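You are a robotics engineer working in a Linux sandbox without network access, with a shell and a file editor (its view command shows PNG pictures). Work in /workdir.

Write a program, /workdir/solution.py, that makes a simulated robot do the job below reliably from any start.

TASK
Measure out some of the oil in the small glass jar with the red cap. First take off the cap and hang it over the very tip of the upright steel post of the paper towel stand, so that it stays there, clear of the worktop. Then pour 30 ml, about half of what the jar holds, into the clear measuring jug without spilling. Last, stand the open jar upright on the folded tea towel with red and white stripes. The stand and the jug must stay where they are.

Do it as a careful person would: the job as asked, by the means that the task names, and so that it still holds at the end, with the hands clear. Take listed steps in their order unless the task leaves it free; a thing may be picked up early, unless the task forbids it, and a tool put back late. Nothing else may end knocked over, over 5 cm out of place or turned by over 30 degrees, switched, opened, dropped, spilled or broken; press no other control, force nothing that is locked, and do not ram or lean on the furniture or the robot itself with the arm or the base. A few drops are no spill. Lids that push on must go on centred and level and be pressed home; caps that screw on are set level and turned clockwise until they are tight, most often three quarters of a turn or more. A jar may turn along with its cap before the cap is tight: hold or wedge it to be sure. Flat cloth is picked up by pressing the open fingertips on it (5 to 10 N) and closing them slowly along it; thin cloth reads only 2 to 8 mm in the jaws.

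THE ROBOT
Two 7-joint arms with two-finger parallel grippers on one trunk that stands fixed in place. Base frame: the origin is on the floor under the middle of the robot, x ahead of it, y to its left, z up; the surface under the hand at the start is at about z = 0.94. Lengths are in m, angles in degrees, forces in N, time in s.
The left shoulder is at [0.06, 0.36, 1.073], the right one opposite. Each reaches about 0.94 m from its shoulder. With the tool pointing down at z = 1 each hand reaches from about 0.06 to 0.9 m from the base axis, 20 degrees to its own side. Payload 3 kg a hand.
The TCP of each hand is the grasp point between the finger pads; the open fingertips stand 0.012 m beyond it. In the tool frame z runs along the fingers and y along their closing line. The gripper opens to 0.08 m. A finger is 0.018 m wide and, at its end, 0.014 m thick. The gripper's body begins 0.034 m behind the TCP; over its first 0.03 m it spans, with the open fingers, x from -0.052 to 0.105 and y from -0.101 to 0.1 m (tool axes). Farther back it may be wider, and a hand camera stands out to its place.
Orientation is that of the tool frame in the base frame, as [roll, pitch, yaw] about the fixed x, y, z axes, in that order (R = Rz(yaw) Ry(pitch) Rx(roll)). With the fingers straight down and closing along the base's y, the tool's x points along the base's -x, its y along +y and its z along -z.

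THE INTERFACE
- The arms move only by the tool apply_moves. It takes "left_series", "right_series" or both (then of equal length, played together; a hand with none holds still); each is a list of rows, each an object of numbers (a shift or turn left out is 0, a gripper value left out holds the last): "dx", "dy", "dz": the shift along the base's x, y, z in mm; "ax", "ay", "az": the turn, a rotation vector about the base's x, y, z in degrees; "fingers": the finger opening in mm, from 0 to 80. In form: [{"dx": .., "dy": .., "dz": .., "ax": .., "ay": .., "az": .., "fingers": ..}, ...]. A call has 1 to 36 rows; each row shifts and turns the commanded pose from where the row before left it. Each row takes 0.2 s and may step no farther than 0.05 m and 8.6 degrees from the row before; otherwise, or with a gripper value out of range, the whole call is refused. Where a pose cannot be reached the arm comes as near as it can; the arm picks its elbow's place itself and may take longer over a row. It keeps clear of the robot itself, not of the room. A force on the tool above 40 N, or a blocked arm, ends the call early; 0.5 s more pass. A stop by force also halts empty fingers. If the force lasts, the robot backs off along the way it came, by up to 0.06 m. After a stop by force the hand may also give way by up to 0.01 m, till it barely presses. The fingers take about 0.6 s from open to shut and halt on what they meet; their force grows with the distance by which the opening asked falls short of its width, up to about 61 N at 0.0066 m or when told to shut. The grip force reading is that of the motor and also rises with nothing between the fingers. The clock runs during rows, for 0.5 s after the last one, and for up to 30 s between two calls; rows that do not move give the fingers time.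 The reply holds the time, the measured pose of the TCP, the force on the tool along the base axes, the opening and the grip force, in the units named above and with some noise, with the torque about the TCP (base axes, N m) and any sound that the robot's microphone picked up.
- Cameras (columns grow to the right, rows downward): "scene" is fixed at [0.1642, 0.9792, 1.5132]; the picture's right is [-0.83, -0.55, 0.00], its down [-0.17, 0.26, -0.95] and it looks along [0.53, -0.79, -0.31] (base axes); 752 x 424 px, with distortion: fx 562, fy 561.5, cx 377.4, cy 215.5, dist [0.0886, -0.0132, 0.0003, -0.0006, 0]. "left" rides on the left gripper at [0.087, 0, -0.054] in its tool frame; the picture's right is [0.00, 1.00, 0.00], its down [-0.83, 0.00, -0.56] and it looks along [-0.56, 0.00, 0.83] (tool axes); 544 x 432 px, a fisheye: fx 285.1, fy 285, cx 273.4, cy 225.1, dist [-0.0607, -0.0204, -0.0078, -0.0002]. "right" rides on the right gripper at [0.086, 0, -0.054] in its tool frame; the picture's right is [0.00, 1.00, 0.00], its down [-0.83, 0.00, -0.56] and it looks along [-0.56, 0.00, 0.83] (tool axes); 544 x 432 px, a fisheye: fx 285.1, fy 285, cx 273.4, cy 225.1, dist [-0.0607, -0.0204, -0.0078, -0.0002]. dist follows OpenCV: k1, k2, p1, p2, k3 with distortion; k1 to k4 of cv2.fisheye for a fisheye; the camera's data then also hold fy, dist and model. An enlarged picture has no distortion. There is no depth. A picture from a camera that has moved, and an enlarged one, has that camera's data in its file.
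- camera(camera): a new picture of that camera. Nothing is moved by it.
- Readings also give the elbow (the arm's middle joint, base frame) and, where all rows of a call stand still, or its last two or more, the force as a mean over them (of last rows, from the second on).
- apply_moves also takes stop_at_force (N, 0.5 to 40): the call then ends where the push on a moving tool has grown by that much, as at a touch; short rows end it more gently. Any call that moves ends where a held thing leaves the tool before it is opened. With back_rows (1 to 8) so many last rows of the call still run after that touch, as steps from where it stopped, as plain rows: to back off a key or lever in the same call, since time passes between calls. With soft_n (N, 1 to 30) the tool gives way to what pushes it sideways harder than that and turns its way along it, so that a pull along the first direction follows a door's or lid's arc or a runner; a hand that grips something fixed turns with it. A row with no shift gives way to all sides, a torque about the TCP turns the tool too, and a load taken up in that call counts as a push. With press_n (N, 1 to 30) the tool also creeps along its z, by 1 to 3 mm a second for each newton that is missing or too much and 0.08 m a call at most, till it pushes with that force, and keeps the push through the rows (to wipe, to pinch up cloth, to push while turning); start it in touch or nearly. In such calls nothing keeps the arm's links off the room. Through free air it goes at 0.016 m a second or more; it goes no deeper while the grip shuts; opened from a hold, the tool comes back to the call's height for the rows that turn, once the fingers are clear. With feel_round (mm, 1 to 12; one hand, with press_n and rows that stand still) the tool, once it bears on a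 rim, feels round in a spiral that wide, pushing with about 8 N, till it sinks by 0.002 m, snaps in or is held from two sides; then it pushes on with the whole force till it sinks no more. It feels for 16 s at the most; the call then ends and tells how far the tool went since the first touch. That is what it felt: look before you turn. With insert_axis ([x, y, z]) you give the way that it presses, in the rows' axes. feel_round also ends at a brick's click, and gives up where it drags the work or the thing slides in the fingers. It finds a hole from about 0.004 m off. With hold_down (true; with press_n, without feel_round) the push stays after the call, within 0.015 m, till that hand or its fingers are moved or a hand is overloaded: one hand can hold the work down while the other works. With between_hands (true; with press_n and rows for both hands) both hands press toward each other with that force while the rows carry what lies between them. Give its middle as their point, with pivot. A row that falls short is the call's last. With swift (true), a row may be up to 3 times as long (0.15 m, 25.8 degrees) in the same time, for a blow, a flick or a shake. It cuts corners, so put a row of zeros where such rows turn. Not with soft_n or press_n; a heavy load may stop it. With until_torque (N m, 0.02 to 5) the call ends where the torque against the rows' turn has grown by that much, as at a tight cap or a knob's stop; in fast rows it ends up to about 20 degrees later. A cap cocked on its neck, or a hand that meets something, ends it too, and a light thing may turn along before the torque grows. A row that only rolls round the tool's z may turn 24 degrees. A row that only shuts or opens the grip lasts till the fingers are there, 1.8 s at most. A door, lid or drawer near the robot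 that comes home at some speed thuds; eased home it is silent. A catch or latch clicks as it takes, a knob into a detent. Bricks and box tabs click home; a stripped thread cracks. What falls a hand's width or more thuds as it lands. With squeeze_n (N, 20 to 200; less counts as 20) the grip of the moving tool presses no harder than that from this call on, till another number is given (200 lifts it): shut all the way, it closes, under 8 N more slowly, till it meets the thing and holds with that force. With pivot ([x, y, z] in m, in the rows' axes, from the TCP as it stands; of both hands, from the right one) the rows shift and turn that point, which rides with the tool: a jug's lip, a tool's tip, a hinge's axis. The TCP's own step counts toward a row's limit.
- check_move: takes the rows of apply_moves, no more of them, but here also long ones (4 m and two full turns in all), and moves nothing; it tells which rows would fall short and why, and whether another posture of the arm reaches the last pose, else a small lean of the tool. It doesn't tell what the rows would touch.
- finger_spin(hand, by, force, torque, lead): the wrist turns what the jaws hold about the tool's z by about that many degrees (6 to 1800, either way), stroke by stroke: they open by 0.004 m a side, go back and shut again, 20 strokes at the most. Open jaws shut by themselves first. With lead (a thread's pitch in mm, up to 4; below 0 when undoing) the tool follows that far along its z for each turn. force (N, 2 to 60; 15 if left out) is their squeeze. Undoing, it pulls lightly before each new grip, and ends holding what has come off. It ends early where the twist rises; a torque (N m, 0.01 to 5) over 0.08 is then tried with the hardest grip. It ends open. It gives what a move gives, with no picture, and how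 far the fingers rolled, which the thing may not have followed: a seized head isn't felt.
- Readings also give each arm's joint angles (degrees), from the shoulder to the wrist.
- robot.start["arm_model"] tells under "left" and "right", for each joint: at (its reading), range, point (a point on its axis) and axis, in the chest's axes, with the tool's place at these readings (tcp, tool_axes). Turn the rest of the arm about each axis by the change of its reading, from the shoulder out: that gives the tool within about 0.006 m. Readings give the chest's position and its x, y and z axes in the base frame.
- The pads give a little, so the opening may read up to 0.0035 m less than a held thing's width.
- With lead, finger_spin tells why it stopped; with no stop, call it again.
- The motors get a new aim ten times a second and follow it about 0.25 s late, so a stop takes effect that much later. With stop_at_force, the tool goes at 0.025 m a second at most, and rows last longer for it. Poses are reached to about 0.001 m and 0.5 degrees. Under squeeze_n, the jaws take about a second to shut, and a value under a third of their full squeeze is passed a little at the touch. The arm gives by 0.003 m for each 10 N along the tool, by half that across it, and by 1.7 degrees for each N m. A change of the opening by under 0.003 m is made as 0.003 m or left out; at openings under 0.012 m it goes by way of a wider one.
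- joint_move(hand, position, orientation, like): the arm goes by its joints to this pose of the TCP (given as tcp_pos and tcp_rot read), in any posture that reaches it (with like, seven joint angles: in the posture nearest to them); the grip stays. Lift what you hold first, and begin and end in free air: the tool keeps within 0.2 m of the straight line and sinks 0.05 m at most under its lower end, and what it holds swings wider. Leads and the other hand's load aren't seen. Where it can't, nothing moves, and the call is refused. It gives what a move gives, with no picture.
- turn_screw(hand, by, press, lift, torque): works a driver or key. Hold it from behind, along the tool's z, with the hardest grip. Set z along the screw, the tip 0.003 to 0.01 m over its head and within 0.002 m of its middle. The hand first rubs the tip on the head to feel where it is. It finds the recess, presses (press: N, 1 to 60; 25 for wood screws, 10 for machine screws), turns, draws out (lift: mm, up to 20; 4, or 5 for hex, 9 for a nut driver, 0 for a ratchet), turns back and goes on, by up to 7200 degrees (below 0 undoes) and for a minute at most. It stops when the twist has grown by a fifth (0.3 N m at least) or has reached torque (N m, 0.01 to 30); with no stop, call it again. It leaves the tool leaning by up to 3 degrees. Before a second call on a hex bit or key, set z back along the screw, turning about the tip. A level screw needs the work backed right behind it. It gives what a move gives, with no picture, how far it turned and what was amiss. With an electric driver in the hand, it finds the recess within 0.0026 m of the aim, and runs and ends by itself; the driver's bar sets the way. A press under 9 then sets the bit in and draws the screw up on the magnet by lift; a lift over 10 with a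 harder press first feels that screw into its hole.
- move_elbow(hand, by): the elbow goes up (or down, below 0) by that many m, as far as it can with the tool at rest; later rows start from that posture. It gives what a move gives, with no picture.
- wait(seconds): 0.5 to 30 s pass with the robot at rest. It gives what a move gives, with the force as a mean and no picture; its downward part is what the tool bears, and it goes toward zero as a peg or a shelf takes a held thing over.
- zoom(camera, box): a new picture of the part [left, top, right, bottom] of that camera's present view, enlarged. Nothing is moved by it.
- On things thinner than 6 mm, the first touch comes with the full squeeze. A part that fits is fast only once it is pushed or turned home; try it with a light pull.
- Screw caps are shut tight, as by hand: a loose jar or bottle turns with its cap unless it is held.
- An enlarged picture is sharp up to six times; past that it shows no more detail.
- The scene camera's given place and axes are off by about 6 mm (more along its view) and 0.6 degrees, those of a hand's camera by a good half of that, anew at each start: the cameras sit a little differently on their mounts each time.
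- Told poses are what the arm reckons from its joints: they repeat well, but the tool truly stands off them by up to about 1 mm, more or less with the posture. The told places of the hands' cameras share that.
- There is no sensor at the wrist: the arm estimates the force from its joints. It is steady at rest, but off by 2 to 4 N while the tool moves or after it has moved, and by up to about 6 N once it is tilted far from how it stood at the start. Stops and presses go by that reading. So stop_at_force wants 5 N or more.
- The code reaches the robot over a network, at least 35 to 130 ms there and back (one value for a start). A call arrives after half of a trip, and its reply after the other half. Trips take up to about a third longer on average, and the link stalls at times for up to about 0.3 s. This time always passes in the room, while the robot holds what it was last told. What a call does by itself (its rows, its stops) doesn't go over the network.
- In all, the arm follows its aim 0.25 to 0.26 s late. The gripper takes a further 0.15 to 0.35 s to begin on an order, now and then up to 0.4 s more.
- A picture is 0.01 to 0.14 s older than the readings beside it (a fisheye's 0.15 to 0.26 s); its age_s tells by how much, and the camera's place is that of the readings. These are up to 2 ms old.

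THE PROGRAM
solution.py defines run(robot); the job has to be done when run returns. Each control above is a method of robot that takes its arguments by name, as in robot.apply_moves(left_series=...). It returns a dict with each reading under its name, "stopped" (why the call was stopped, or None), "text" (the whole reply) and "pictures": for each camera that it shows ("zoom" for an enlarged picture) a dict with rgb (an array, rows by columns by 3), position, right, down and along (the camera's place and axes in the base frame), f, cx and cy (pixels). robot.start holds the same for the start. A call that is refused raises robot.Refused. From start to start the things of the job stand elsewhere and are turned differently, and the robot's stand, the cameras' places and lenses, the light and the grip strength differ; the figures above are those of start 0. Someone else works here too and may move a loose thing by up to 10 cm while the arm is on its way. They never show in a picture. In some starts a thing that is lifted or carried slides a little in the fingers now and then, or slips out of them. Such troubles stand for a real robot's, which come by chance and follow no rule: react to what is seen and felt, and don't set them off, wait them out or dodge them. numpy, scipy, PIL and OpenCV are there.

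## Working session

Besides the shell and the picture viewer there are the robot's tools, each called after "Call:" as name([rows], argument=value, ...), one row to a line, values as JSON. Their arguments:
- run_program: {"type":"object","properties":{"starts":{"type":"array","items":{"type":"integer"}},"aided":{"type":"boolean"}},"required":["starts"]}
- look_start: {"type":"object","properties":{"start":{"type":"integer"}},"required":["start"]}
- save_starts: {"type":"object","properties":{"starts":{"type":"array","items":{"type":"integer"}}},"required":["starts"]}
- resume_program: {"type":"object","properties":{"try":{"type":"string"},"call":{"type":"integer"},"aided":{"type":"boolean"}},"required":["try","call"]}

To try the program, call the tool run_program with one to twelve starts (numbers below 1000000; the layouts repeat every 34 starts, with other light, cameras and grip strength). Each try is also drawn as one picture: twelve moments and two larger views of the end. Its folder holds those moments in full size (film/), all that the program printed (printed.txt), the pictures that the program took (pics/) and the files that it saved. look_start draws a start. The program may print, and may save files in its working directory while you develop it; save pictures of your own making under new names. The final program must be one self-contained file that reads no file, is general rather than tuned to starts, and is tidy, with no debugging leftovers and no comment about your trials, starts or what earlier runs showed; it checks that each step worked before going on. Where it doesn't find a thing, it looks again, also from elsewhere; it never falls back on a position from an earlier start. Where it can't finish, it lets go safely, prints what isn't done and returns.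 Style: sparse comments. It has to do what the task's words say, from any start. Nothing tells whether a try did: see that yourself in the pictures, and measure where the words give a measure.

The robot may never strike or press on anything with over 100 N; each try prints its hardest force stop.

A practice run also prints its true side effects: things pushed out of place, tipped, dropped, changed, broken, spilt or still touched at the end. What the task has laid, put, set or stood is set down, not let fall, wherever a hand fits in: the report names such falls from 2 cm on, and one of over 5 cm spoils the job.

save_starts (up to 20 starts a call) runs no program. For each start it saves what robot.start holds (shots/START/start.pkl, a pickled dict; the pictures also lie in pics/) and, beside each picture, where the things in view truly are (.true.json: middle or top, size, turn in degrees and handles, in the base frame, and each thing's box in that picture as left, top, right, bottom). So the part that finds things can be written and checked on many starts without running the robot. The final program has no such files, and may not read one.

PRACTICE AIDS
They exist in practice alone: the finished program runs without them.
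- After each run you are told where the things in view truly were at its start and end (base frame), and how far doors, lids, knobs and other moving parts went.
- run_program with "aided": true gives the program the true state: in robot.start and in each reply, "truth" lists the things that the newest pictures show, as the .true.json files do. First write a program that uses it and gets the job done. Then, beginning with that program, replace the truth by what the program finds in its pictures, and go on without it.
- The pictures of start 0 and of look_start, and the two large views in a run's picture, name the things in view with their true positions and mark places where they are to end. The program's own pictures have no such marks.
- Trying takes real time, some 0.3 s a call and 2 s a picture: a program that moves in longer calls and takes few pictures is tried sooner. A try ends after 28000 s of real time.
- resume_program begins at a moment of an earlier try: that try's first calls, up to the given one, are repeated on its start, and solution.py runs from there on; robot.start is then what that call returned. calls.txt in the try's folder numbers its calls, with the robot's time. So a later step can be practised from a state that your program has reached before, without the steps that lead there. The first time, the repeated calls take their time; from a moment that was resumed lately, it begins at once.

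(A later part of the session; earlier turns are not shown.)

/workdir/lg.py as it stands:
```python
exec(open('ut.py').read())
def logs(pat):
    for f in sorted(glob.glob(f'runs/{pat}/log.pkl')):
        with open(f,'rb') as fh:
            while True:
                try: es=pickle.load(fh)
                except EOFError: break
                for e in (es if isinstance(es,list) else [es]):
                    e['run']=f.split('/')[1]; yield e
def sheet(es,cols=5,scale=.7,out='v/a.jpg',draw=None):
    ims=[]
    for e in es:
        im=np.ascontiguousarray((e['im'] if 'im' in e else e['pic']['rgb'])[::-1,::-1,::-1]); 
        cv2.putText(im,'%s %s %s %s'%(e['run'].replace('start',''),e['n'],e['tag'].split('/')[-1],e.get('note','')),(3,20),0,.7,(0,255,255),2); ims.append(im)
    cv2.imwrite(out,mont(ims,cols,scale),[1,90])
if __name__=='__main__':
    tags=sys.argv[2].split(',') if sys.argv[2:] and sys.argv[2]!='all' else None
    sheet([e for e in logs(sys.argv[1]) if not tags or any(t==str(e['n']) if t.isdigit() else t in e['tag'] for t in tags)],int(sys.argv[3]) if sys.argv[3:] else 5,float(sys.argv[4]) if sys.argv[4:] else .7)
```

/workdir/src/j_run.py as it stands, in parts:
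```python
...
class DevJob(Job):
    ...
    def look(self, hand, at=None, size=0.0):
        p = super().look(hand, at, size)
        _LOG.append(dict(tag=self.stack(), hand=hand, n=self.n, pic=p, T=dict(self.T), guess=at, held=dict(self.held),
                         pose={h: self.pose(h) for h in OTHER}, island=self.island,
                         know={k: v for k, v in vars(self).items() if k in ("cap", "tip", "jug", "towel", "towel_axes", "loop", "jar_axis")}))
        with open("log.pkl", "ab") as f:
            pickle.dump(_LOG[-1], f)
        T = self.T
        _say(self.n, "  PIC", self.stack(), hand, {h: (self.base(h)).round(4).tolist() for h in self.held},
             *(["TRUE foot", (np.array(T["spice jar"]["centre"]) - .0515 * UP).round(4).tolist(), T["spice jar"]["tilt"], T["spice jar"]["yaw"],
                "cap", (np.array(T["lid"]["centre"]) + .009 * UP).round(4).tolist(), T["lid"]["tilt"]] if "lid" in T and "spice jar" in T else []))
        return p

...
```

Call:
run_program(starts=[37,38,42,43,46,66,53,32,48,49,50,57], aided=true)

```text
start 37: the program ran to its end; ended at 55 s after 23 calls; force stops 0; side effects: spice/cap is still touched; picture: runs/014_start37/film.png
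truly, at the start (base frame, m): spice jar middle [0.533, -0.196, 0.991], turned -66.0 degrees; lid middle [0.533, -0.196, 1.037], turned -66.0 degrees; paper towel stand middle [0.805, -0.069, 1.097], turned 115.0 degrees; measuring jug middle [0.646, 0.171, 1.012], turned -87.0 degrees; folded tea towel middle [0.905, 0.173, 0.948], turned -179.0 degrees
truly, at the end (base frame, m): spice jar middle [0.4, 0.0, 1.317], turned -55.0 degrees; lid middle [0.4, 0.0, 1.363], turned -55.0 degrees; paper towel stand middle [0.805, -0.069, 1.097], turned 115.0 degrees; measuring jug middle [0.646, 0.171, 1.012], turned -87.0 degrees; folded tea towel middle [0.905, 0.173, 0.948], turned -179.0 degrees
truly, parts that move: dishwasher program dial turns from 0 (shut) to 240 (open) degrees: 0 at the start, 0 to 0 on the way, 0 at the end
t):
  File "solution.py", line 1704, in run
    job.run()
    ~~~~~~~^^
  File "solution.py", line 1565, in run
    if self.attempt("finding the things", self.prepare) and self.attempt("taking off the cap", self.open_jar):
                                                            ~~~~~~~~~~~~^^^^^^^^^^^^^^^^^^^^^^^^^^^^^^^^^^^^^
  File "solution.py", line 1554, in attempt
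    step()
    ~~~~^^
  File "solution.py", line 1176, in open_jar
    self.give_to_holder()
    ~~~~~~~~~~~~~~~~~~~^^
  File "solution.py", line 1644, in give_to_holder
    super().give_to_holder()
    ~~~~~~~~~~~~~~~~~~~~~~^^
  File "solution.py", line 1251, in give_to_holder
    foot = self.hanging_foot()
  File "solution.py", line 1239, in hanging_foot
    top = self.see_cap(hand, self.base(hand) + (CAP_TOP - 0.004) * UP, SHUT_CAP, [0.012 * UP], 0.25)
  File "solution.py", line 912, in see_cap
    pictures.append(self.look(hand, guess - 0.01 * UP, 0.1))
                    ~~~~~~~~~^^^^^^^^^^^^^^^^^^^^^^^^^^^^^^
  File "solution.py", line 1680, in look
    pickle.dump(_LOG[-1], f)
    ~~~~~~~~~~~^^^^^^^^^^^^^
_pickle.PicklingError: Can't pickle <class '<run_path>.Load'>: import of module '<run_path>' failed

start 38: the program ran to its end; ended at 54 s after 22 calls; force stops 0; side effects: spice/cap is still touched; picture: runs/014_start38/film.png
truly, at the start (base frame, m): spice jar middle [0.517, -0.116, 0.991], turned -54.0 degrees; lid middle [0.517, -0.116, 1.037], turned -54.0 degrees; paper towel stand middle [0.672, -0.192, 1.097], turned 106.0 degrees; measuring jug middle [0.571, 0.119, 1.012], turned 29.0 degrees; folded tea towel middle [0.9, 0.122, 0.948], turned -103.0 degrees
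truly, at the end (base frame, m): spice jar middle [0.4, 0.0, 1.316], turned -71.0 degrees; lid middle [0.4, 0.0, 1.362], turned -71.0 degrees; paper towel stand middle [0.672, -0.192, 1.097], turned 106.0 degrees; measuring jug middle [0.571, 0.119, 1.012], turned 29.0 degrees; folded tea towel middle [0.9, 0.122, 0.948], turned -103.0 degrees
t):
  File "solution.py", line 1704, in run
    job.run()
    ~~~~~~~^^
  File "solution.py", line 1565, in run
    if self.attempt("finding the things", self.prepare) and self.attempt("taking off the cap", self.open_jar):
                                                            ~~~~~~~~~~~~^^^^^^^^^^^^^^^^^^^^^^^^^^^^^^^^^^^^^
  File "solution.py", line 1554, in attempt
    step()
    ~~~~^^
  File "solution.py", line 1176, in open_jar
    self.give_to_holder()
    ~~~~~~~~~~~~~~~~~~~^^
  File "solution.py", line 1644, in give_to_holder
    super().give_to_holder()
    ~~~~~~~~~~~~~~~~~~~~~~^^
  File "solution.py", line 1251, in give_to_holder
    foot = self.hanging_foot()
  File "solution.py", line 1239, in hanging_foot
    top = self.see_cap(hand, self.base(hand) + (CAP_TOP - 0.004) * UP, SHUT_CAP, [0.012 * UP], 0.25)
  File "solution.py", line 912, in see_cap
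    pictures.append(self.look(hand, guess - 0.01 * UP, 0.1))
                    ~~~~~~~~~^^^^^^^^^^^^^^^^^^^^^^^^^^^^^^
  File "solution.py", line 1680, in look
    pickle.dump(_LOG[-1], f)
    ~~~~~~~~~~~^^^^^^^^^^^^^
_pickle.PicklingError: Can't pickle <class '<run_path>.Load'>: import of module '<run_path>' failed

start 42: the program ran to its end; ended at 55 s after 23 calls; force stops 0; side effects: spice/cap is still touched; picture: runs/014_start42/film.png
truly, at the start (base frame, m): spice jar middle [0.441, -0.089, 0.991], turned 45.0 degrees; lid middle [0.441, -0.089, 1.037], turned 45.0 degrees; paper towel stand middle [0.671, -0.161, 1.097], turned -81.0 degrees; measuring jug middle [0.632, 0.228, 1.012], turned -95.0 degrees; folded tea towel middle [0.859, 0.184, 0.948], turned 65.0 degrees
truly, at the end (base frame, m): spice jar middle [0.4, 0.0, 1.316], turned 40.0 degrees; lid middle [0.4, 0.0, 1.362], turned 40.0 degrees; paper towel stand middle [0.671, -0.161, 1.097], turned -81.0 degrees; measuring jug middle [0.632, 0.228, 1.012], turned -95.0 degrees; folded tea towel middle [0.859, 0.184, 0.948], turned 65.0 degrees
t):
  File "solution.py", line 1704, in run
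    job.run()
    ~~~~~~~^^
  File "solution.py", line 1565, in run
    if self.attempt("finding the things", self.prepare) and self.attempt("taking off the cap", self.open_jar):
                                                            ~~~~~~~~~~~~^^^^^^^^^^^^^^^^^^^^^^^^^^^^^^^^^^^^^
  File "solution.py", line 1554, in attempt
    step()
    ~~~~^^
  File "solution.py", line 1176, in open_jar
    self.give_to_holder()
    ~~~~~~~~~~~~~~~~~~~^^
  File "solution.py", line 1644, in give_to_holder
    super().give_to_holder()
    ~~~~~~~~~~~~~~~~~~~~~~^^
  File "solution.py", line 1251, in give_to_holder
    foot = self.hanging_foot()
  File "solution.py", line 1239, in hanging_foot
    top = self.see_cap(hand, self.base(hand) + (CAP_TOP - 0.004) * UP, SHUT_CAP, [0.012 * UP], 0.25)
  File "solution.py", line 912, in see_cap
    pictures.append(self.look(hand, guess - 0.01 * UP, 0.1))
                    ~~~~~~~~~^^^^^^^^^^^^^^^^^^^^^^^^^^^^^^
  File "solution.py", line 1680, in look
    pickle.dump(_LOG[-1], f)
    ~~~~~~~~~~~^^^^^^^^^^^^^
_pickle.PicklingError: Can't pickle <class '<run_path>.Load'>: import of module '<run_path>' failed

start 43: the program ran to its end; ended at 56 s after 22 calls; force stops 0; side effects: spice/cap is still touched; picture: runs/014_start43/film.png
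truly, at the start (base frame, m): spice jar middle [0.642, -0.063, 0.991], turned -93.0 degrees; lid middle [0.642, -0.063, 1.037], turned -93.0 degrees; paper towel stand middle [0.813, -0.215, 1.097], turned -46.0 degrees; measuring jug middle [0.665, 0.217, 1.012], turned 12.0 degrees; folded tea towel middle [0.963, 0.245, 0.948], turned -20.0 degrees
truly, at the end (base frame, m): spice jar middle [0.401, 0.0, 1.317], turned -90.0 degrees; lid middle [0.4, 0.001, 1.363], turned -90.0 degrees; paper towel stand middle [0.813, -0.215, 1.097], turned -46.0 degrees; measuring jug middle [0.665, 0.217, 1.012], turned 12.0 degrees; folded tea towel middle [0.963, 0.245, 0.948], turned -20.0 degrees
t):
  File "solution.py", line 1704, in run
    job.run()
    ~~~~~~~^^
  File "solution.py", line 1565, in run
    if self.attempt("finding the things", self.prepare) and self.attempt("taking off the cap", self.open_jar):
                                                            ~~~~~~~~~~~~^^^^^^^^^^^^^^^^^^^^^^^^^^^^^^^^^^^^^
  File "solution.py", line 1554, in attempt
    step()
    ~~~~^^
  File "solution.py", line 1176, in open_jar
    self.give_to_holder()
    ~~~~~~~~~~~~~~~~~~~^^
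  File "solution.py", line 1644, in give_to_holder
    super().give_to_holder()
    ~~~~~~~~~~~~~~~~~~~~~~^^
  File "solution.py", line 1251, in give_to_holder
    foot = self.hanging_foot()
  File "solution.py", line 1239, in hanging_foot
    top = self.see_cap(hand, self.base(hand) + (CAP_TOP - 0.004) * UP, SHUT_CAP, [0.012 * UP], 0.25)
  File "solution.py", line 912, in see_cap
    pictures.append(self.look(hand, guess - 0.01 * UP, 0.1))
                    ~~~~~~~~~^^^^^^^^^^^^^^^^^^^^^^^^^^^^^^
  File "solution.py", line 1680, in look
    pickle.dump(_LOG[-1], f)
    ~~~~~~~~~~~^^^^^^^^^^^^^
_pickle.PicklingError: Can't pickle <class '<run_path>.Load'>: import of module '<run_path>' failed

start 46: the program ran to its end; ended at 52 s after 22 calls; force stops 0; side effects: spice/cap is still touched; picture: runs/014_start46/film.png
truly, at the start (base frame, m): spice jar middle [0.556, -0.006, 0.991], turned -117.0 degrees; lid middle [0.556, -0.006, 1.037], turned -117.0 degrees; paper towel stand middle [0.733, -0.202, 1.097], turned -51.0 degrees; measuring jug middle [0.653, 0.138, 1.012], turned -21.0 degrees; folded tea towel middle [0.899, 0.334, 0.948], turned 16.0 degrees
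truly, at the end (base frame, m): spice jar middle [0.4, 0.001, 1.316], turned -123.0 degrees; lid middle [0.4, 0.001, 1.362], turned -123.0 degrees; paper towel stand middle [0.733, -0.202, 1.097], turned -51.0 degrees; measuring jug middle [0.653, 0.138, 1.012], turned -21.0 degrees; folded tea towel middle [0.899, 0.334, 0.948], turned 16.0 degrees
t):
  File "solution.py", line 1704, in run
    job.run()
    ~~~~~~~^^
  File "solution.py", line 1565, in run
    if self.attempt("finding the things", self.prepare) and self.attempt("taking off the cap", self.open_jar):
                                                            ~~~~~~~~~~~~^^^^^^^^^^^^^^^^^^^^^^^^^^^^^^^^^^^^^
  File "solution.py", line 1554, in attempt
    step()
    ~~~~^^
  File "solution.py", line 1176, in open_jar
    self.give_to_holder()
    ~~~~~~~~~~~~~~~~~~~^^
  File "solution.py", line 1644, in give_to_holder
    super().give_to_holder()
    ~~~~~~~~~~~~~~~~~~~~~~^^
  File "solution.py", line 1251, in give_to_holder
    foot = self.hanging_foot()
  File "solution.py", line 1239, in hanging_foot
    top = self.see_cap(hand, self.base(hand) + (CAP_TOP - 0.004) * UP, SHUT_CAP, [0.012 * UP], 0.25)
  File "solution.py", line 912, in see_cap
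    pictures.append(self.look(hand, guess - 0.01 * UP, 0.1))
                    ~~~~~~~~~^^^^^^^^^^^^^^^^^^^^^^^^^^^^^^
  File "solution.py", line 1680, in look
    pickle.dump(_LOG[-1], f)
    ~~~~~~~~~~~^^^^^^^^^^^^^
_pickle.PicklingError: Can't pickle <class '<run_path>.Load'>: import of module '<run_path>' failed

start 66: the program ran to its end; ended at 63 s after 26 calls; force stops 0; side effects: spice/cap is still touched; picture: runs/014_start66/film.png
truly, at the start (base frame, m): spice jar middle [0.718, -0.264, 0.991], turned 135.0 degrees; lid middle [0.718, -0.264, 1.037], turned 135.0 degrees; paper towel stand middle [0.892, -0.011, 1.097], turned -69.0 degrees; measuring jug middle [0.623, -0.057, 1.012], turned -67.0 degrees; folded tea towel middle [0.737, 0.257, 0.948], turned -156.0 degrees
truly, at the end (base frame, m): spice jar middle [0.399, 0.0, 1.317], turned 177.0 degrees; lid middle [0.399, 0.0, 1.363], turned 177.0 degrees; paper towel stand middle [0.892, -0.011, 1.097], turned -69.0 degrees; measuring jug middle [0.623, -0.057, 1.012], turned -67.0 degrees; folded tea towel middle [0.737, 0.257, 0.948], turned -156.0 degrees
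t):
  File "solution.py", line 1704, in run
    job.run()
    ~~~~~~~^^
  File "solution.py", line 1565, in run
    if self.attempt("finding the things", self.prepare) and self.attempt("taking off the cap", self.open_jar):
                                                            ~~~~~~~~~~~~^^^^^^^^^^^^^^^^^^^^^^^^^^^^^^^^^^^^^
  File "solution.py", line 1554, in attempt
    step()
    ~~~~^^
  File "solution.py", line 1176, in open_jar
    self.give_to_holder()
    ~~~~~~~~~~~~~~~~~~~^^
  File "solution.py", line 1644, in give_to_holder
    super().give_to_holder()
    ~~~~~~~~~~~~~~~~~~~~~~^^
  File "solution.py", line 1251, in give_to_holder
    foot = self.hanging_foot()
  File "solution.py", line 1239, in hanging_foot
    top = self.see_cap(hand, self.base(hand) + (CAP_TOP - 0.004) * UP, SHUT_CAP, [0.012 * UP], 0.25)
  File "solution.py", line 912, in see_cap
    pictures.append(self.look(hand, guess - 0.01 * UP, 0.1))
                    ~~~~~~~~~^^^^^^^^^^^^^^^^^^^^^^^^^^^^^^
  File "solution.py", line 1680, in look
    pickle.dump(_LOG[-1], f)
    ~~~~~~~~~~~^^^^^^^^^^^^^
_pickle.PicklingError: Can't pickle <class '<run_path>.Load'>: import of module '<run_path>' failed

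start 53: the program ran to its end; ended at 62 s after 26 calls; force stops 0; side effects: spice/cap is still touched; picture: runs/014_start53/film.png
truly, at the start (base frame, m): spice jar middle [0.532, 0.021, 0.991], turned -10.0 degrees; lid middle [0.532, 0.021, 1.037], turned -10.0 degrees; paper towel stand middle [0.598, 0.406, 1.097], turned 129.0 degrees; measuring jug middle [0.388, 0.489, 1.012], turned 118.0 degrees; folded tea towel middle [0.486, 0.791, 0.948], turned 96.0 degrees
truly, at the end (base frame, m): spice jar middle [0.4, 0.0, 1.316], turned -124.0 degrees; lid middle [0.4, 0.0, 1.362], turned -124.0 degrees; paper towel stand middle [0.598, 0.406, 1.097], turned 129.0 degrees; measuring jug middle [0.388, 0.489, 1.012], turned 118.0 degrees; folded tea towel middle [0.486, 0.791, 0.948], turned 96.0 degrees; drinking glass middle [0.691, 0.012, 1.022], turned -135.0 degrees
truly, parts that move: dishwasher program dial turns from 0 (shut) to 240 (open) degrees: 0 at the start, 0 to 0 on the way, 0 at the end
t):
  File "solution.py", line 1704, in run
    job.run()
    ~~~~~~~^^
  File "solution.py", line 1565, in run
    if self.attempt("finding the things", self.prepare) and self.attempt("taking off the cap", self.open_jar):
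                                                            ~~~~~~~~~~~~^^^^^^^^^^^^^^^^^^^^^^^^^^^^^^^^^^^^^
  File "solution.py", line 1554, in attempt
    step()
    ~~~~^^
  File "solution.py", line 1176, in open_jar
    self.give_to_holder()
    ~~~~~~~~~~~~~~~~~~~^^
  File "solution.py", line 1644, in give_to_holder
    super().give_to_holder()
    ~~~~~~~~~~~~~~~~~~~~~~^^
  File "solution.py", line 1251, in give_to_holder
    foot = self.hanging_foot()
  File "solution.py", line 1239, in hanging_foot
    top = self.see_cap(hand, self.base(hand) + (CAP_TOP - 0.004) * UP, SHUT_CAP, [0.012 * UP], 0.25)
  File "solution.py", line 912, in see_cap
    pictures.append(self.look(hand, guess - 0.01 * UP, 0.1))
                    ~~~~~~~~~^^^^^^^^^^^^^^^^^^^^^^^^^^^^^^
  File "solution.py", line 1680, in look
    pickle.dump(_LOG[-1], f)
    ~~~~~~~~~~~^^^^^^^^^^^^^
_pickle.PicklingError: Can't pickle <class '<run_path>.Load'>: import of module '<run_path>' failed

start 32: the program ran to its end; ended at 61 s after 25 calls; force stops 0; side effects: spice/cap is still touched; picture: runs/014_start32/film.png
truly, at the start (base frame, m): spice jar middle [0.718, -0.264, 0.991], turned 135.0 degrees; lid middle [0.718, -0.264, 1.037], turned 135.0 degrees; paper towel stand middle [0.892, -0.011, 1.097], turned -69.0 degrees; measuring jug middle [0.623, -0.056, 1.012], turned -66.0 degrees; folded tea towel middle [0.737, 0.258, 0.948], turned -156.0 degrees
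truly, at the end (base frame, m): spice jar middle [0.401, 0.0, 1.316], turned 157.0 degrees; lid middle [0.401, 0.0, 1.362], turned 157.0 degrees; paper towel stand middle [0.892, -0.011, 1.097], turned -69.0 degrees; measuring jug middle [0.623, -0.056, 1.012], turned -66.0 degrees; folded tea towel middle [0.737, 0.258, 0.948], turned -156.0 degrees
t):
  File "solution.py", line 1704, in run
    job.run()
    ~~~~~~~^^
  File "solution.py", line 1565, in run
    if self.attempt("finding the things", self.prepare) and self.attempt("taking off the cap", self.open_jar):
                                                            ~~~~~~~~~~~~^^^^^^^^^^^^^^^^^^^^^^^^^^^^^^^^^^^^^
  File "solution.py", line 1554, in attempt
    step()
    ~~~~^^
  File "solution.py", line 1176, in open_jar
    self.give_to_holder()
    ~~~~~~~~~~~~~~~~~~~^^
  File "solution.py", line 1644, in give_to_holder
    super().give_to_holder()
    ~~~~~~~~~~~~~~~~~~~~~~^^
  File "solution.py", line 1251, in give_to_holder
    foot = self.hanging_foot()
  File "solution.py", line 1239, in hanging_foot
    top = self.see_cap(hand, self.base(hand) + (CAP_TOP - 0.004) * UP, SHUT_CAP, [0.012 * UP], 0.25)
  File "solution.py", line 912, in see_cap
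    pictures.append(self.look(hand, guess - 0.01 * UP, 0.1))
                    ~~~~~~~~~^^^^^^^^^^^^^^^^^^^^^^^^^^^^^^
  File "solution.py", line 1680, in look
    pickle.dump(_LOG[-1], f)
    ~~~~~~~~~~~^^^^^^^^^^^^^
_pickle.PicklingError: Can't pickle <class '<run_path>.Load'>: import of module '<run_path>' failed

start 48: the program ran to its end; ended at 433 s after 227 calls; force stops 0; side effects: none; picture: runs/014_start48/film.png
truly, at the start (base frame, m): spice jar middle [0.556, -0.219, 0.991], turned 135.0 degrees; lid middle [0.556, -0.219, 1.037], turned 135.0 degrees; paper towel stand middle [0.718, -0.165, 1.097], turned -96.0 degrees; measuring jug middle [0.525, 0.083, 1.012], turned 79.0 degrees; folded tea towel middle [0.95, 0.264, 0.948], turned -142.0 degrees
truly, at the end (base frame, m): spice jar middle [0.556, -0.219, 0.991], turned 135.0 degrees; lid middle [0.556, -0.219, 1.037], turned 135.0 degrees; paper towel stand middle [0.718, -0.165, 1.097], turned -96.0 degrees; measuring jug middle [0.525, 0.083, 1.012], turned 79.0 degrees; folded tea towel middle [0.95, 0.264, 0.948], turned -142.0 degrees; drinking glass middle [0.447, -0.48, 1.022], turned 180.0 degrees; drinking glass middle [0.447, -0.57, 1.023], turned 180.0 degrees; wine glass middle [0.447, -0.664, 1.043], turned 180.0 degrees
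trouble at call 50 the jar could not be picked up
trouble at call 105 the jar could not be picked up
trouble at call 162 the jar could not be picked up
trouble at call 219 the jar could not be picked up
Not done: taking off the cap (the jar could not be picked up).
Not done: hanging up the cap, pouring the oil, standing the jar on the towel.
end 227 time 433.1

start 49: the program ran to its end; ended at 53 s after 22 calls; force stops 0; side effects: spice/cap is still touched; picture: runs/014_start49/film.png
truly, at the start (base frame, m): spice jar middle [0.463, 0.0, 0.991], turned 5.0 degrees; lid middle [0.463, 0.0, 1.037], turned 5.0 degrees; paper towel stand middle [0.636, 0.025, 1.097], turned -111.0 degrees; measuring jug middle [0.591, 0.236, 1.012], turned 38.0 degrees; folded tea towel middle [0.867, 0.291, 0.948], turned -130.0 degrees
truly, at the end (base frame, m): spice jar middle [0.4, -0.001, 1.317], turned 13.0 degrees; lid middle [0.4, -0.001, 1.363], turned 13.0 degrees; paper towel stand middle [0.636, 0.025, 1.097], turned -111.0 degrees; measuring jug middle [0.591, 0.236, 1.012], turned 38.0 degrees; folded tea towel middle [0.867, 0.291, 0.948], turned -130.0 degrees
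truly, parts that move: dishwasher program dial turns from 0 (shut) to 240 (open) degrees: 0 at the start, 0 to 0 on the way, 0 at the end
t):
  File "solution.py", line 1704, in run
    job.run()
    ~~~~~~~^^
  File "solution.py", line 1565, in run
    if self.attempt("finding the things", self.prepare) and self.attempt("taking off the cap", self.open_jar):
                                                            ~~~~~~~~~~~~^^^^^^^^^^^^^^^^^^^^^^^^^^^^^^^^^^^^^
  File "solution.py", line 1554, in attempt
    step()
    ~~~~^^
  File "solution.py", line 1176, in open_jar
    self.give_to_holder()
    ~~~~~~~~~~~~~~~~~~~^^
  File "solution.py", line 1644, in give_to_holder
    super().give_to_holder()
    ~~~~~~~~~~~~~~~~~~~~~~^^
  File "solution.py", line 1251, in give_to_holder
    foot = self.hanging_foot()
  File "solution.py", line 1239, in hanging_foot
    top = self.see_cap(hand, self.base(hand) + (CAP_TOP - 0.004) * UP, SHUT_CAP, [0.012 * UP], 0.25)
  File "solution.py", line 912, in see_cap
    pictures.append(self.look(hand, guess - 0.01 * UP, 0.1))
                    ~~~~~~~~~^^^^^^^^^^^^^^^^^^^^^^^^^^^^^^
  File "solution.py", line 1680, in look
    pickle.dump(_LOG[-1], f)
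    ~~~~~~~~~~~^^^^^^^^^^^^^
_pickle.PicklingError: Can't pickle <class '<run_path>.Load'>: import of module '<run_path>' failed

start 50: the program ran to its end; ended at 106 s after 53 calls; force stops 0; side effects: spice tipped; spice was dropped, not set down; spice/cap was dropped, not set down; picture: runs/014_start50/film.png
truly, at the start (base frame, m): spice jar middle [0.597, -0.275, 0.991], turned 144.0 degrees; lid middle [0.597, -0.275, 1.037], turned 144.0 degrees; paper towel stand middle [0.821, -0.234, 1.097], turned -3.0 degrees; measuring jug middle [0.589, 0.151, 1.012], turned -104.0 degrees; folded tea towel middle [0.96, 0.265, 0.948], turned -71.0 degrees
truly, at the end (base frame, m): spice jar middle [0.521, -0.12, 0.963], turned 25.0 degrees; lid middle [0.502, -0.078, 0.963], turned 25.0 degrees; paper towel stand middle [0.821, -0.234, 1.097], turned -3.0 degrees; measuring jug middle [0.589, 0.151, 1.012], turned -104.0 degrees; folded tea towel middle [0.96, 0.265, 0.948], turned -71.0 degrees; drinking glass middle [0.497, -0.48, 1.022], turned 180.0 degrees; drinking glass middle [0.497, -0.57, 1.023], turned 180.0 degrees
truly, parts that move: dishwasher program dial turns from 0 (shut) to 240 (open) degrees: 0 at the start, 0 to 0 on the way, 0 at the end
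trouble at call 19 the jar slipped out of the fingers
trouble at call 28 the right hand cannot reach its work
trouble at call 37 the right hand cannot reach its work
trouble at call 46 the right hand cannot reach its work
Not done: taking off the cap (the right hand cannot reach its work).
Not done: hanging up the cap, pouring the oil, standing the jar on the towel.
end 52 time 106.1

start 57: the program ran to its end; ended at 56 s after 23 calls; force stops 0; side effects: spice/cap is still touched; picture: runs/014_start57/film.png
truly, at the start (base frame, m): spice jar middle [0.483, 0.026, 0.991], turned -93.0 degrees; lid middle [0.483, 0.026, 1.037], turned -93.0 degrees; paper towel stand middle [0.792, -0.054, 1.097], turned 133.0 degrees; measuring jug middle [0.686, 0.167, 1.012], turned 86.0 degrees; folded tea towel middle [0.883, 0.314, 0.948], turned -95.0 degrees
truly, at the end (base frame, m): spice jar middle [0.401, 0.002, 1.316], turned -105.0 degrees; lid middle [0.401, 0.002, 1.362], turned -105.0 degrees; paper towel stand middle [0.792, -0.054, 1.097], turned 133.0 degrees; measuring jug middle [0.686, 0.167, 1.012], turned 86.0 degrees; folded tea towel middle [0.883, 0.314, 0.948], turned -95.0 degrees
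t):
  File "solution.py", line 1704, in run
    job.run()
    ~~~~~~~^^
  File "solution.py", line 1565, in run
    if self.attempt("finding the things", self.prepare) and self.attempt("taking off the cap", self.open_jar):
                                                            ~~~~~~~~~~~~^^^^^^^^^^^^^^^^^^^^^^^^^^^^^^^^^^^^^
  File "solution.py", line 1554, in attempt
    step()
    ~~~~^^
  File "solution.py", line 1176, in open_jar
    self.give_to_holder()
    ~~~~~~~~~~~~~~~~~~~^^
  File "solution.py", line 1644, in give_to_holder
    super().give_to_holder()
    ~~~~~~~~~~~~~~~~~~~~~~^^
  File "solution.py", line 1251, in give_to_holder
    foot = self.hanging_foot()
  File "solution.py", line 1239, in hanging_foot
    top = self.see_cap(hand, self.base(hand) + (CAP_TOP - 0.004) * UP, SHUT_CAP, [0.012 * UP], 0.25)
  File "solution.py", line 912, in see_cap
    pictures.append(self.look(hand, guess - 0.01 * UP, 0.1))
                    ~~~~~~~~~^^^^^^^^^^^^^^^^^^^^^^^^^^^^^^
  File "solution.py", line 1680, in look
    pickle.dump(_LOG[-1], f)
    ~~~~~~~~~~~^^^^^^^^^^^^^
_pickle.PicklingError: Can't pickle <class '<run_path>.Load'>: import of module '<run_path>' failed
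```

```bash
cd /workdir && sed -i 's/held=dict(self.held)/held={h: tuple(v) for h, v in self.held.items()}/' src/j_run.py && head -42 runs/014_start48/dev.txt | cut -c1-220; echo; sed -n 8,60p runs/014_start50/dev.txt | cut -c1-260
```

```text
      find_island (([0.3039, -0.0058, 0.0] yaw0) 0.4832) (13.8s)
      find_stand ([0.7204, -0.1667, 1.254] 0.9003) (3.0s)
      find_jug ([0.5238, 0.0653, 1.085] 0.2952) (16.6s)
1 attempt/prepare/survey/look_over/reach joint 10.7 left [0.4533, 0.1101, 1.3259] F [-0.7, -2.0, 2.7] w 0.0801 0.0801  dq 0
3   PIC attempt/prepare/survey/look_over left {} TRUE foot [0.556, -0.219, 0.9395] 0 135.0 cap [0.556, -0.219, 1.046] 0
      find_jug ([0.5238, 0.0654, 1.085] 0.3494) (11.4s)
      find_handle [[0.2419, 0.9703, 0.0], [0.1736, 0.9848, 0.0]] (0.0s)
      find_towel (([0.9479, 0.257, 0.954] yaw40) 0.8440999984741211) (0.8s)
      find_cap (([0.5593, -0.222, 1.035] [0.0, 0.0, 1.0]) 0.7486) (6.0s)
4 attempt/open_jar/pick_jar/park/reach joint 22.6 left [0.4201, 0.3902, 1.3729] F [0.4, 0.4, 0.5] w 0.0801 0.0801  dq 0
5 attempt/open_jar/pick_jar/grip_from_above/reach joint 27.1 right [0.5591, -0.2224, 1.1161] F [-0.7, -0.3, 0.0] w 0.0801 0.0801  dq 4
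7   PIC attempt/open_jar/pick_jar/grip_from_above/centre_cap/see_cap right {} TRUE foot [0.556, -0.219, 0.9395] 0 135.0 cap [0.556, -0.219, 1.046] 0
      fit_cap ([0.545, -0.2175, 1.056] 0.9887) (1.1s)
8 attempt/open_jar/pick_jar/grip_from_above/centre_cap/slide apply 34.5 right [0.5592, -0.2223, 1.1159] F [-0.4, -0.5, -0.7] w 0.0801 0.0801  
10   PIC attempt/open_jar/pick_jar/grip_from_above/centre_cap/see_cap right {} TRUE foot [0.556, -0.219, 0.9395] 0 135.0 cap [0.556, -0.219, 1.046] 0
      fit_cap ([0.5551, -0.2297, 1.0561] 0.9985) (0.8s)
11 attempt/open_jar/pick_jar/find_jar/search/look_over/reach joint 38.4 right [0.5291, -0.2301, 1.2243] F [-0.7, 0.4, -0.7] w 0.0801 0.0801  dq 0
12 attempt/open_jar/pick_jar/find_jar/search/look_over/reach joint 40.1 right [0.4728, -0.2456, 1.3262] F [-0.8, 0.9, -0.8] w 0.0801 0.0801  dq 2
14   PIC attempt/open_jar/pick_jar/find_jar/search/look_over right {} TRUE foot [0.556, -0.219, 0.9395] 0 135.0 cap [0.556, -0.219, 1.046] 0
      find_cap (([0.5491, -0.2187, 1.035] [0.0, 0.0, 1.0]) 1.0) (0.7s)
15 attempt/open_jar/pick_jar/grip_from_above/reach joint 45.3 right [0.5494, -0.2186, 1.1162] F [-2.1, 0.9, 0.4] w 0.0801 0.0801  dq 2
17   PIC attempt/open_jar/pick_jar/grip_from_above/centre_cap/see_cap right {} TRUE foot [0.556, -0.219, 0.9395] 0 135.0 cap [0.556, -0.219, 1.046] 0
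      fit_cap ([0.5452, -0.2178, 1.0555] 0.9921) (1.0s)
18 attempt/open_jar/pick_jar/grip_from_above/centre_cap/slide apply 52.8 right [0.549, -0.2186, 1.1159] F [-1.5, 1.5, 0.4] w 0.0801 0.0801  
20   PIC attempt/open_jar/pick_jar/grip_from_above/centre_cap/see_cap right {} TRUE foot [0.556, -0.219, 0.9395] 0 135.0 cap [0.556, -0.219, 1.046] 0
      fit_cap ([0.555, -0.2299, 1.0562] 1.0) (1.0s)
21 attempt/open_jar/pick_jar/find_jar/search/look_over/reach joint 56.8 right [0.5198, -0.2287, 1.224] F [-0.4, -0.8, -1.9] w 0.0801 0.0801  dq 1
22 attempt/open_jar/pick_jar/find_jar/search/look_over/reach joint 58.6 right [0.4622, -0.2436, 1.3261] F [-0.9, -0.2, 0.7] w 0.0801 0.0801  dq 1
24   PIC attempt/open_jar/pick_jar/find_jar/search/look_over right {} TRUE foot [0.556, -0.219, 0.9395] 0 135.0 cap [0.556, -0.219, 1.046] 0
      find_cap (([0.55, -0.2193, 1.035] [0.0, 0.0, 1.0]) 1.0) (0.7s)
25 attempt/open_jar/pick_jar/grip_from_above/reach joint 64.1 right [0.55, -0.2189, 1.1167] F [-0.7, 0.9, 0.7] w 0.0801 0.0801  dq 2
27   PIC attempt/open_jar/pick_jar/grip_from_above/centre_cap/see_cap right {} TRUE foot [0.556, -0.219, 0.9395] 0 135.0 cap [0.556, -0.219, 1.046] 0
      fit_cap ([0.545, -0.2177, 1.0558] 0.9918) (1.0s)
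28 attempt/open_jar/pick_jar/grip_from_above/centre_cap/slide apply 71.5 right [0.5501, -0.2193, 1.1158] F [0.0, 0.3, -0.5] w 0.0801 0.0801  
30   PIC attempt/open_jar/pick_jar/grip_from_above/centre_cap/see_cap right {} TRUE foot [0.556, -0.219, 0.9395] 0 135.0 cap [0.556, -0.219, 1.046] 0
      fit_cap ([0.5553, -0.2303, 1.0563] 1.0) (1.0s)
31 attempt/open_jar/pick_jar/find_jar/search/look_over/reach joint 75.6 right [0.5207, -0.2304, 1.2245] F [-1.5, -0.2, -1.5] w 0.0801 0.0801  dq 1
32 attempt/open_jar/pick_jar/find_jar/search/look_over/reach joint 77.4 right [0.4629, -0.2445, 1.3261] F [-0.2, -1.1, -0.3] w 0.0801 0.0801  dq 0
34   PIC attempt/open_jar/pick_jar/find_jar/search/look_over right {} TRUE foot [0.556, -0.219, 0.9395] 0 135.0 cap [0.556, -0.219, 1.046] 0
      find_cap (([0.5511, -0.2193, 1.035] [0.0, 0.0, 1.0]) 1.0) (0.6s)
35 attempt/open_jar/pick_jar/grip_from_above/reach joint 82.8 right [0.5511, -0.2195, 1.116] F [-1.4, -1.2, -0.8] w 0.0801 0.0801  dq 3
37   PIC attempt/open_jar/pick_jar/grip_from_above/centre_cap/see_cap right {} TRUE foot [0.556, -0.219, 0.9395] 0 135.0 cap [0.556, -0.219, 1.046] 0

      find_towel (([0.9663, 0.2601, 0.954] yaw108) 0.8705000281333923) (1.0s)
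      find_cap (([0.6031, -0.2736, 1.035] [0.0, 0.0, 1.0]) 0.9166) (9.5s)
4 attempt/open_jar/pick_jar/park/reach joint 22.6 left [0.4198, 0.3895, 1.3731] F [-0.6, -1.3, 0.6] w 0.08 0.08  dq 0
5 attempt/open_jar/pick_jar/grip_from_above/reach joint 26.6 right [0.4895, -0.1888, 1.3234] F [-0.6, -0.4, 0.0] w 0.08 0.08  dq 2
6 attempt/open_jar/pick_jar/grip_from_above/reach joint 28.0 right [0.6034, -0.2737, 1.1165] F [-0.1, -1.1, -1.3] w 0.08 0.08  dq 2
8   PIC attempt/open_jar/pick_jar/grip_from_above/centre_cap/see_cap right {} TRUE foot [0.597, -0.275, 0.9395] 0 144.0 cap [0.597, -0.275, 1.046] 0
      fit_cap ([0.6008, -0.278, 1.049] 0.9944) (3.5s)
9 attempt/open_jar/pick_jar/grip_from_above/centre_cap/slide apply 35.2 right [0.6033, -0.2738, 1.1165] F [-0.6, -1.2, -0.5] w 0.08 0.08  
11   PIC attempt/open_jar/pick_jar/grip_from_above/centre_cap/see_cap right {} TRUE foot [0.597, -0.275, 0.9395] 0 144.0 cap [0.597, -0.275, 1.046] 0
      fit_cap ([0.5991, -0.2722, 1.0481] 0.9868) (1.5s)
12 attempt/open_jar/pick_jar/grip_from_above/approach/slide apply 38.5 right [0.5973, -0.2756, 1.0761] F [0.5, 0.1, -0.6] w 0.08 0.08  
13 attempt/open_jar/pick_jar/grip_from_above/approach/feel apply 41.2 right [0.5972, -0.2757, 1.0367] F [-0.3, -1.3, -0.3] w 0.08 0.08  
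15   PIC attempt/open_jar/pick_jar/grip_from_above/see_cap right {} TRUE foot [0.597, -0.275, 0.9395] 0 144.0 cap [0.597, -0.275, 1.046] 0
      fit_cap ([0.5974, -0.2761, 1.046] 0.8536) (0.2s)
16 attempt/open_jar/pick_jar/grip_from_above/shut_on/grip apply 44.5 right [0.5971, -0.2758, 1.0366] F [-0.4, -1.0, -0.3] w 0.08 0.0387  
17 attempt/open_jar/pick_jar/shift/slide apply 46.7 right [0.5971, -0.2763, 1.0565] F [-1.0, -2.0, -3.3] w 0.08 0.0387  
18 attempt/open_jar/pick_jar/shift/slide apply 48.2 right [0.5974, -0.2764, 1.1169] F [0.3, -0.3, -2.1] w 0.08 0.0387  
19 attempt/open_jar/give_to_holder/give_to_holder/present/reach joint_move RAISED the jar slipped out of the fingers 52.1 [0.4202, 0.3893, 1.3732] [0.5634, -0.1553, 1.2082]
DRAW BACK the jar slipped out of the fingers
20 attempt/draw_back/draw_back/grip apply 53.5 left [0.4202, 0.3893, 1.3732] F [-0.2, -0.8, 0.6] w 0.08 0.0  
21 attempt/draw_back/draw_back/back_off/shift/slide apply 54.8 left [0.3988, 0.4023, 1.4164] F [-0.4, 0.1, -0.8] w 0.08 0.0  
22 attempt/draw_back/draw_back/park/reach joint 55.8 left [0.42, 0.3903, 1.3729] F [-0.9, -0.9, 0.1] w 0.08 0.0  dq 0
23 attempt/draw_back/draw_back/grip apply 57.8 right [0.5634, -0.1553, 1.2082] F [-1.7, 0.6, 0.4] w 0.08 0.0797  
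24 attempt/draw_back/draw_back/back_off/shift/slide apply 59.1 right [0.563, -0.1554, 1.2581] F [-0.4, -0.7, -1.5] w 0.08 0.0797  
25 attempt/draw_back/draw_back/park/reach joint 61.1 right [0.4197, -0.3902, 1.3731] F [1.0, -0.8, -1.7] w 0.08 0.0797  dq 0
26 attempt/open_jar/pick_jar/find_jar/search/look_over/reach joint 62.8 right [0.4795, -0.1891, 1.3263] F [-0.2, -0.5, 0.3] w 0.08 0.0797  dq 1
28   PIC attempt/open_jar/pick_jar/find_jar/search/look_over right {} TRUE foot [0.521, -0.12, 0.9115] 90 25.0 cap [0.502, -0.078, 0.972] 90
      find_cap (([0.5, -0.078, 0.963] [-0.5261, 0.8504, 0.0]) 0.8953) (0.6s)
      find_lie [-0.4343, 0.9007, 0.0] (0.0s)
DRAW BACK the right hand cannot reach its work
29 attempt/draw_back/draw_back/grip apply 68.7 left [0.4201, 0.3898, 1.3728] F [-0.7, -0.3, -0.2] w 0.08 0.0797  
30 attempt/draw_back/draw_back/back_off/shift/slide apply 70.1 left [0.3988, 0.4023, 1.4163] F [-1.5, -1.0, -0.8] w 0.08 0.0797  
31 attempt/draw_back/draw_back/park/reach joint 71.1 left [0.4198, 0.3896, 1.3731] F [-1.4, -0.4, -2.0] w 0.08 0.0797  dq 0
32 attempt/draw_back/draw_back/grip apply 72.4 right [0.4796, -0.1891, 1.3262] F [0.6, -1.0, -0.4] w 0.08 0.0797  
33 attempt/draw_back/draw_back/back_off/shift/slide apply 73.8 right [0.4798, -0.1893, 1.3755] F [-0.2, -0.3, -1.4] w 0.08 0.0797  
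34 attempt/draw_back/draw_back/park/reach joint 75.6 right [0.4197, -0.3901, 1.3725] F [0.0, -0.7, -0.9] w 0.08 0.0797  dq 0
35 attempt/open_jar/pick_jar/find_jar/search/look_over/reach joint 77.9 right [0.4206, -0.1191, 1.326] F [0.0, -0.4, 0.5] w 0.08 0.0797  dq 1
37   PIC attempt/open_jar/pick_jar/find_jar/search/look_over right {} TRUE foot [0.521, -0.12, 0.9115] 90 25.0 cap [0.502, -0.078, 0.972] 90
      find_cap (([0.5007, -0.0803, 0.963] [-0.4607, 0.8876, 0.0]) 0.9276) (0.6s)
      find_lie [-0.3977, 0.9175, 0.0] (0.0s)
DRAW BACK the right hand cannot reach its work
38 attempt/draw_back/draw_back/grip apply 84.0 left [0.4202, 0.39, 1.373] F [0.6, -1.1, -0.1] w 0.08 0.0797  
39 attempt/draw_back/draw_back/back_off/shift/slide apply 85.3 left [0.3986, 0.4023, 1.4168] F [-0.7, -0.7, -1.3] w 0.08 0.0797  
40 attempt/draw_back/draw_back/park/reach joint 86.4 left [0.4202, 0.3901, 1.3733] F [-0.9, -1.2, -0.1] w 0.08 0.0797  dq 0
41 attempt/draw_back/draw_back/grip apply 88.5 right [0.4203, -0.118, 1.3258] F [-1.4, -0.5, -0.5] w 0.08 0.0797  
42 attempt/draw_back/draw_back/back_off/shift/slide apply 89.8 right [0.4201, -0.1181, 1.3756] F [-0.2, -0.2, -1.8] w 0.08 0.0797  
43 attempt/draw_back/draw_back/park/reach joint 91.5 right [0.4198, -0.3903, 1.3728] F [0.0, 0.9, -1.5] w 0.08 0.0797  dq 0
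44 attempt/open_jar/pick_jar/find_jar/search/look_over/reach joint 93.2 right [0.4209, -0.1192, 1.3255] F [0.0, -1.2, -1.3] w 0.08 0.0797  dq 0
46   PIC attempt/open_jar/pick_jar/find_jar/search/look_over right {} TRUE foot [0.521, -0.12, 0.9115] 90 25.0 cap [0.502, -0.078, 0.972] 90
      find_cap (([0.5009, -0.0802, 0.963] [-0.4766, 0.8791, 0.0]) 0.9377) (0.6s)
      find_lie [-0.4456, 0.8952, 0.0] (0.0s)
DRAW BACK the right hand cannot reach its work
47 attempt/draw_back/draw_back/grip apply 99.3 left [0.4201, 0.3899, 1.3731] F [-0.5, 0.2, -2.0] w 0.08 0.0797  
```

```bash
cd /workdir && python3 - <<'P'
exec(open('tv.py').read())
es=[e for e in logs('014_start48')][:8]+[e for e in logs('014_start50')][:8]
sheet(es,4,.7)
P
```

```text
(no output)
```

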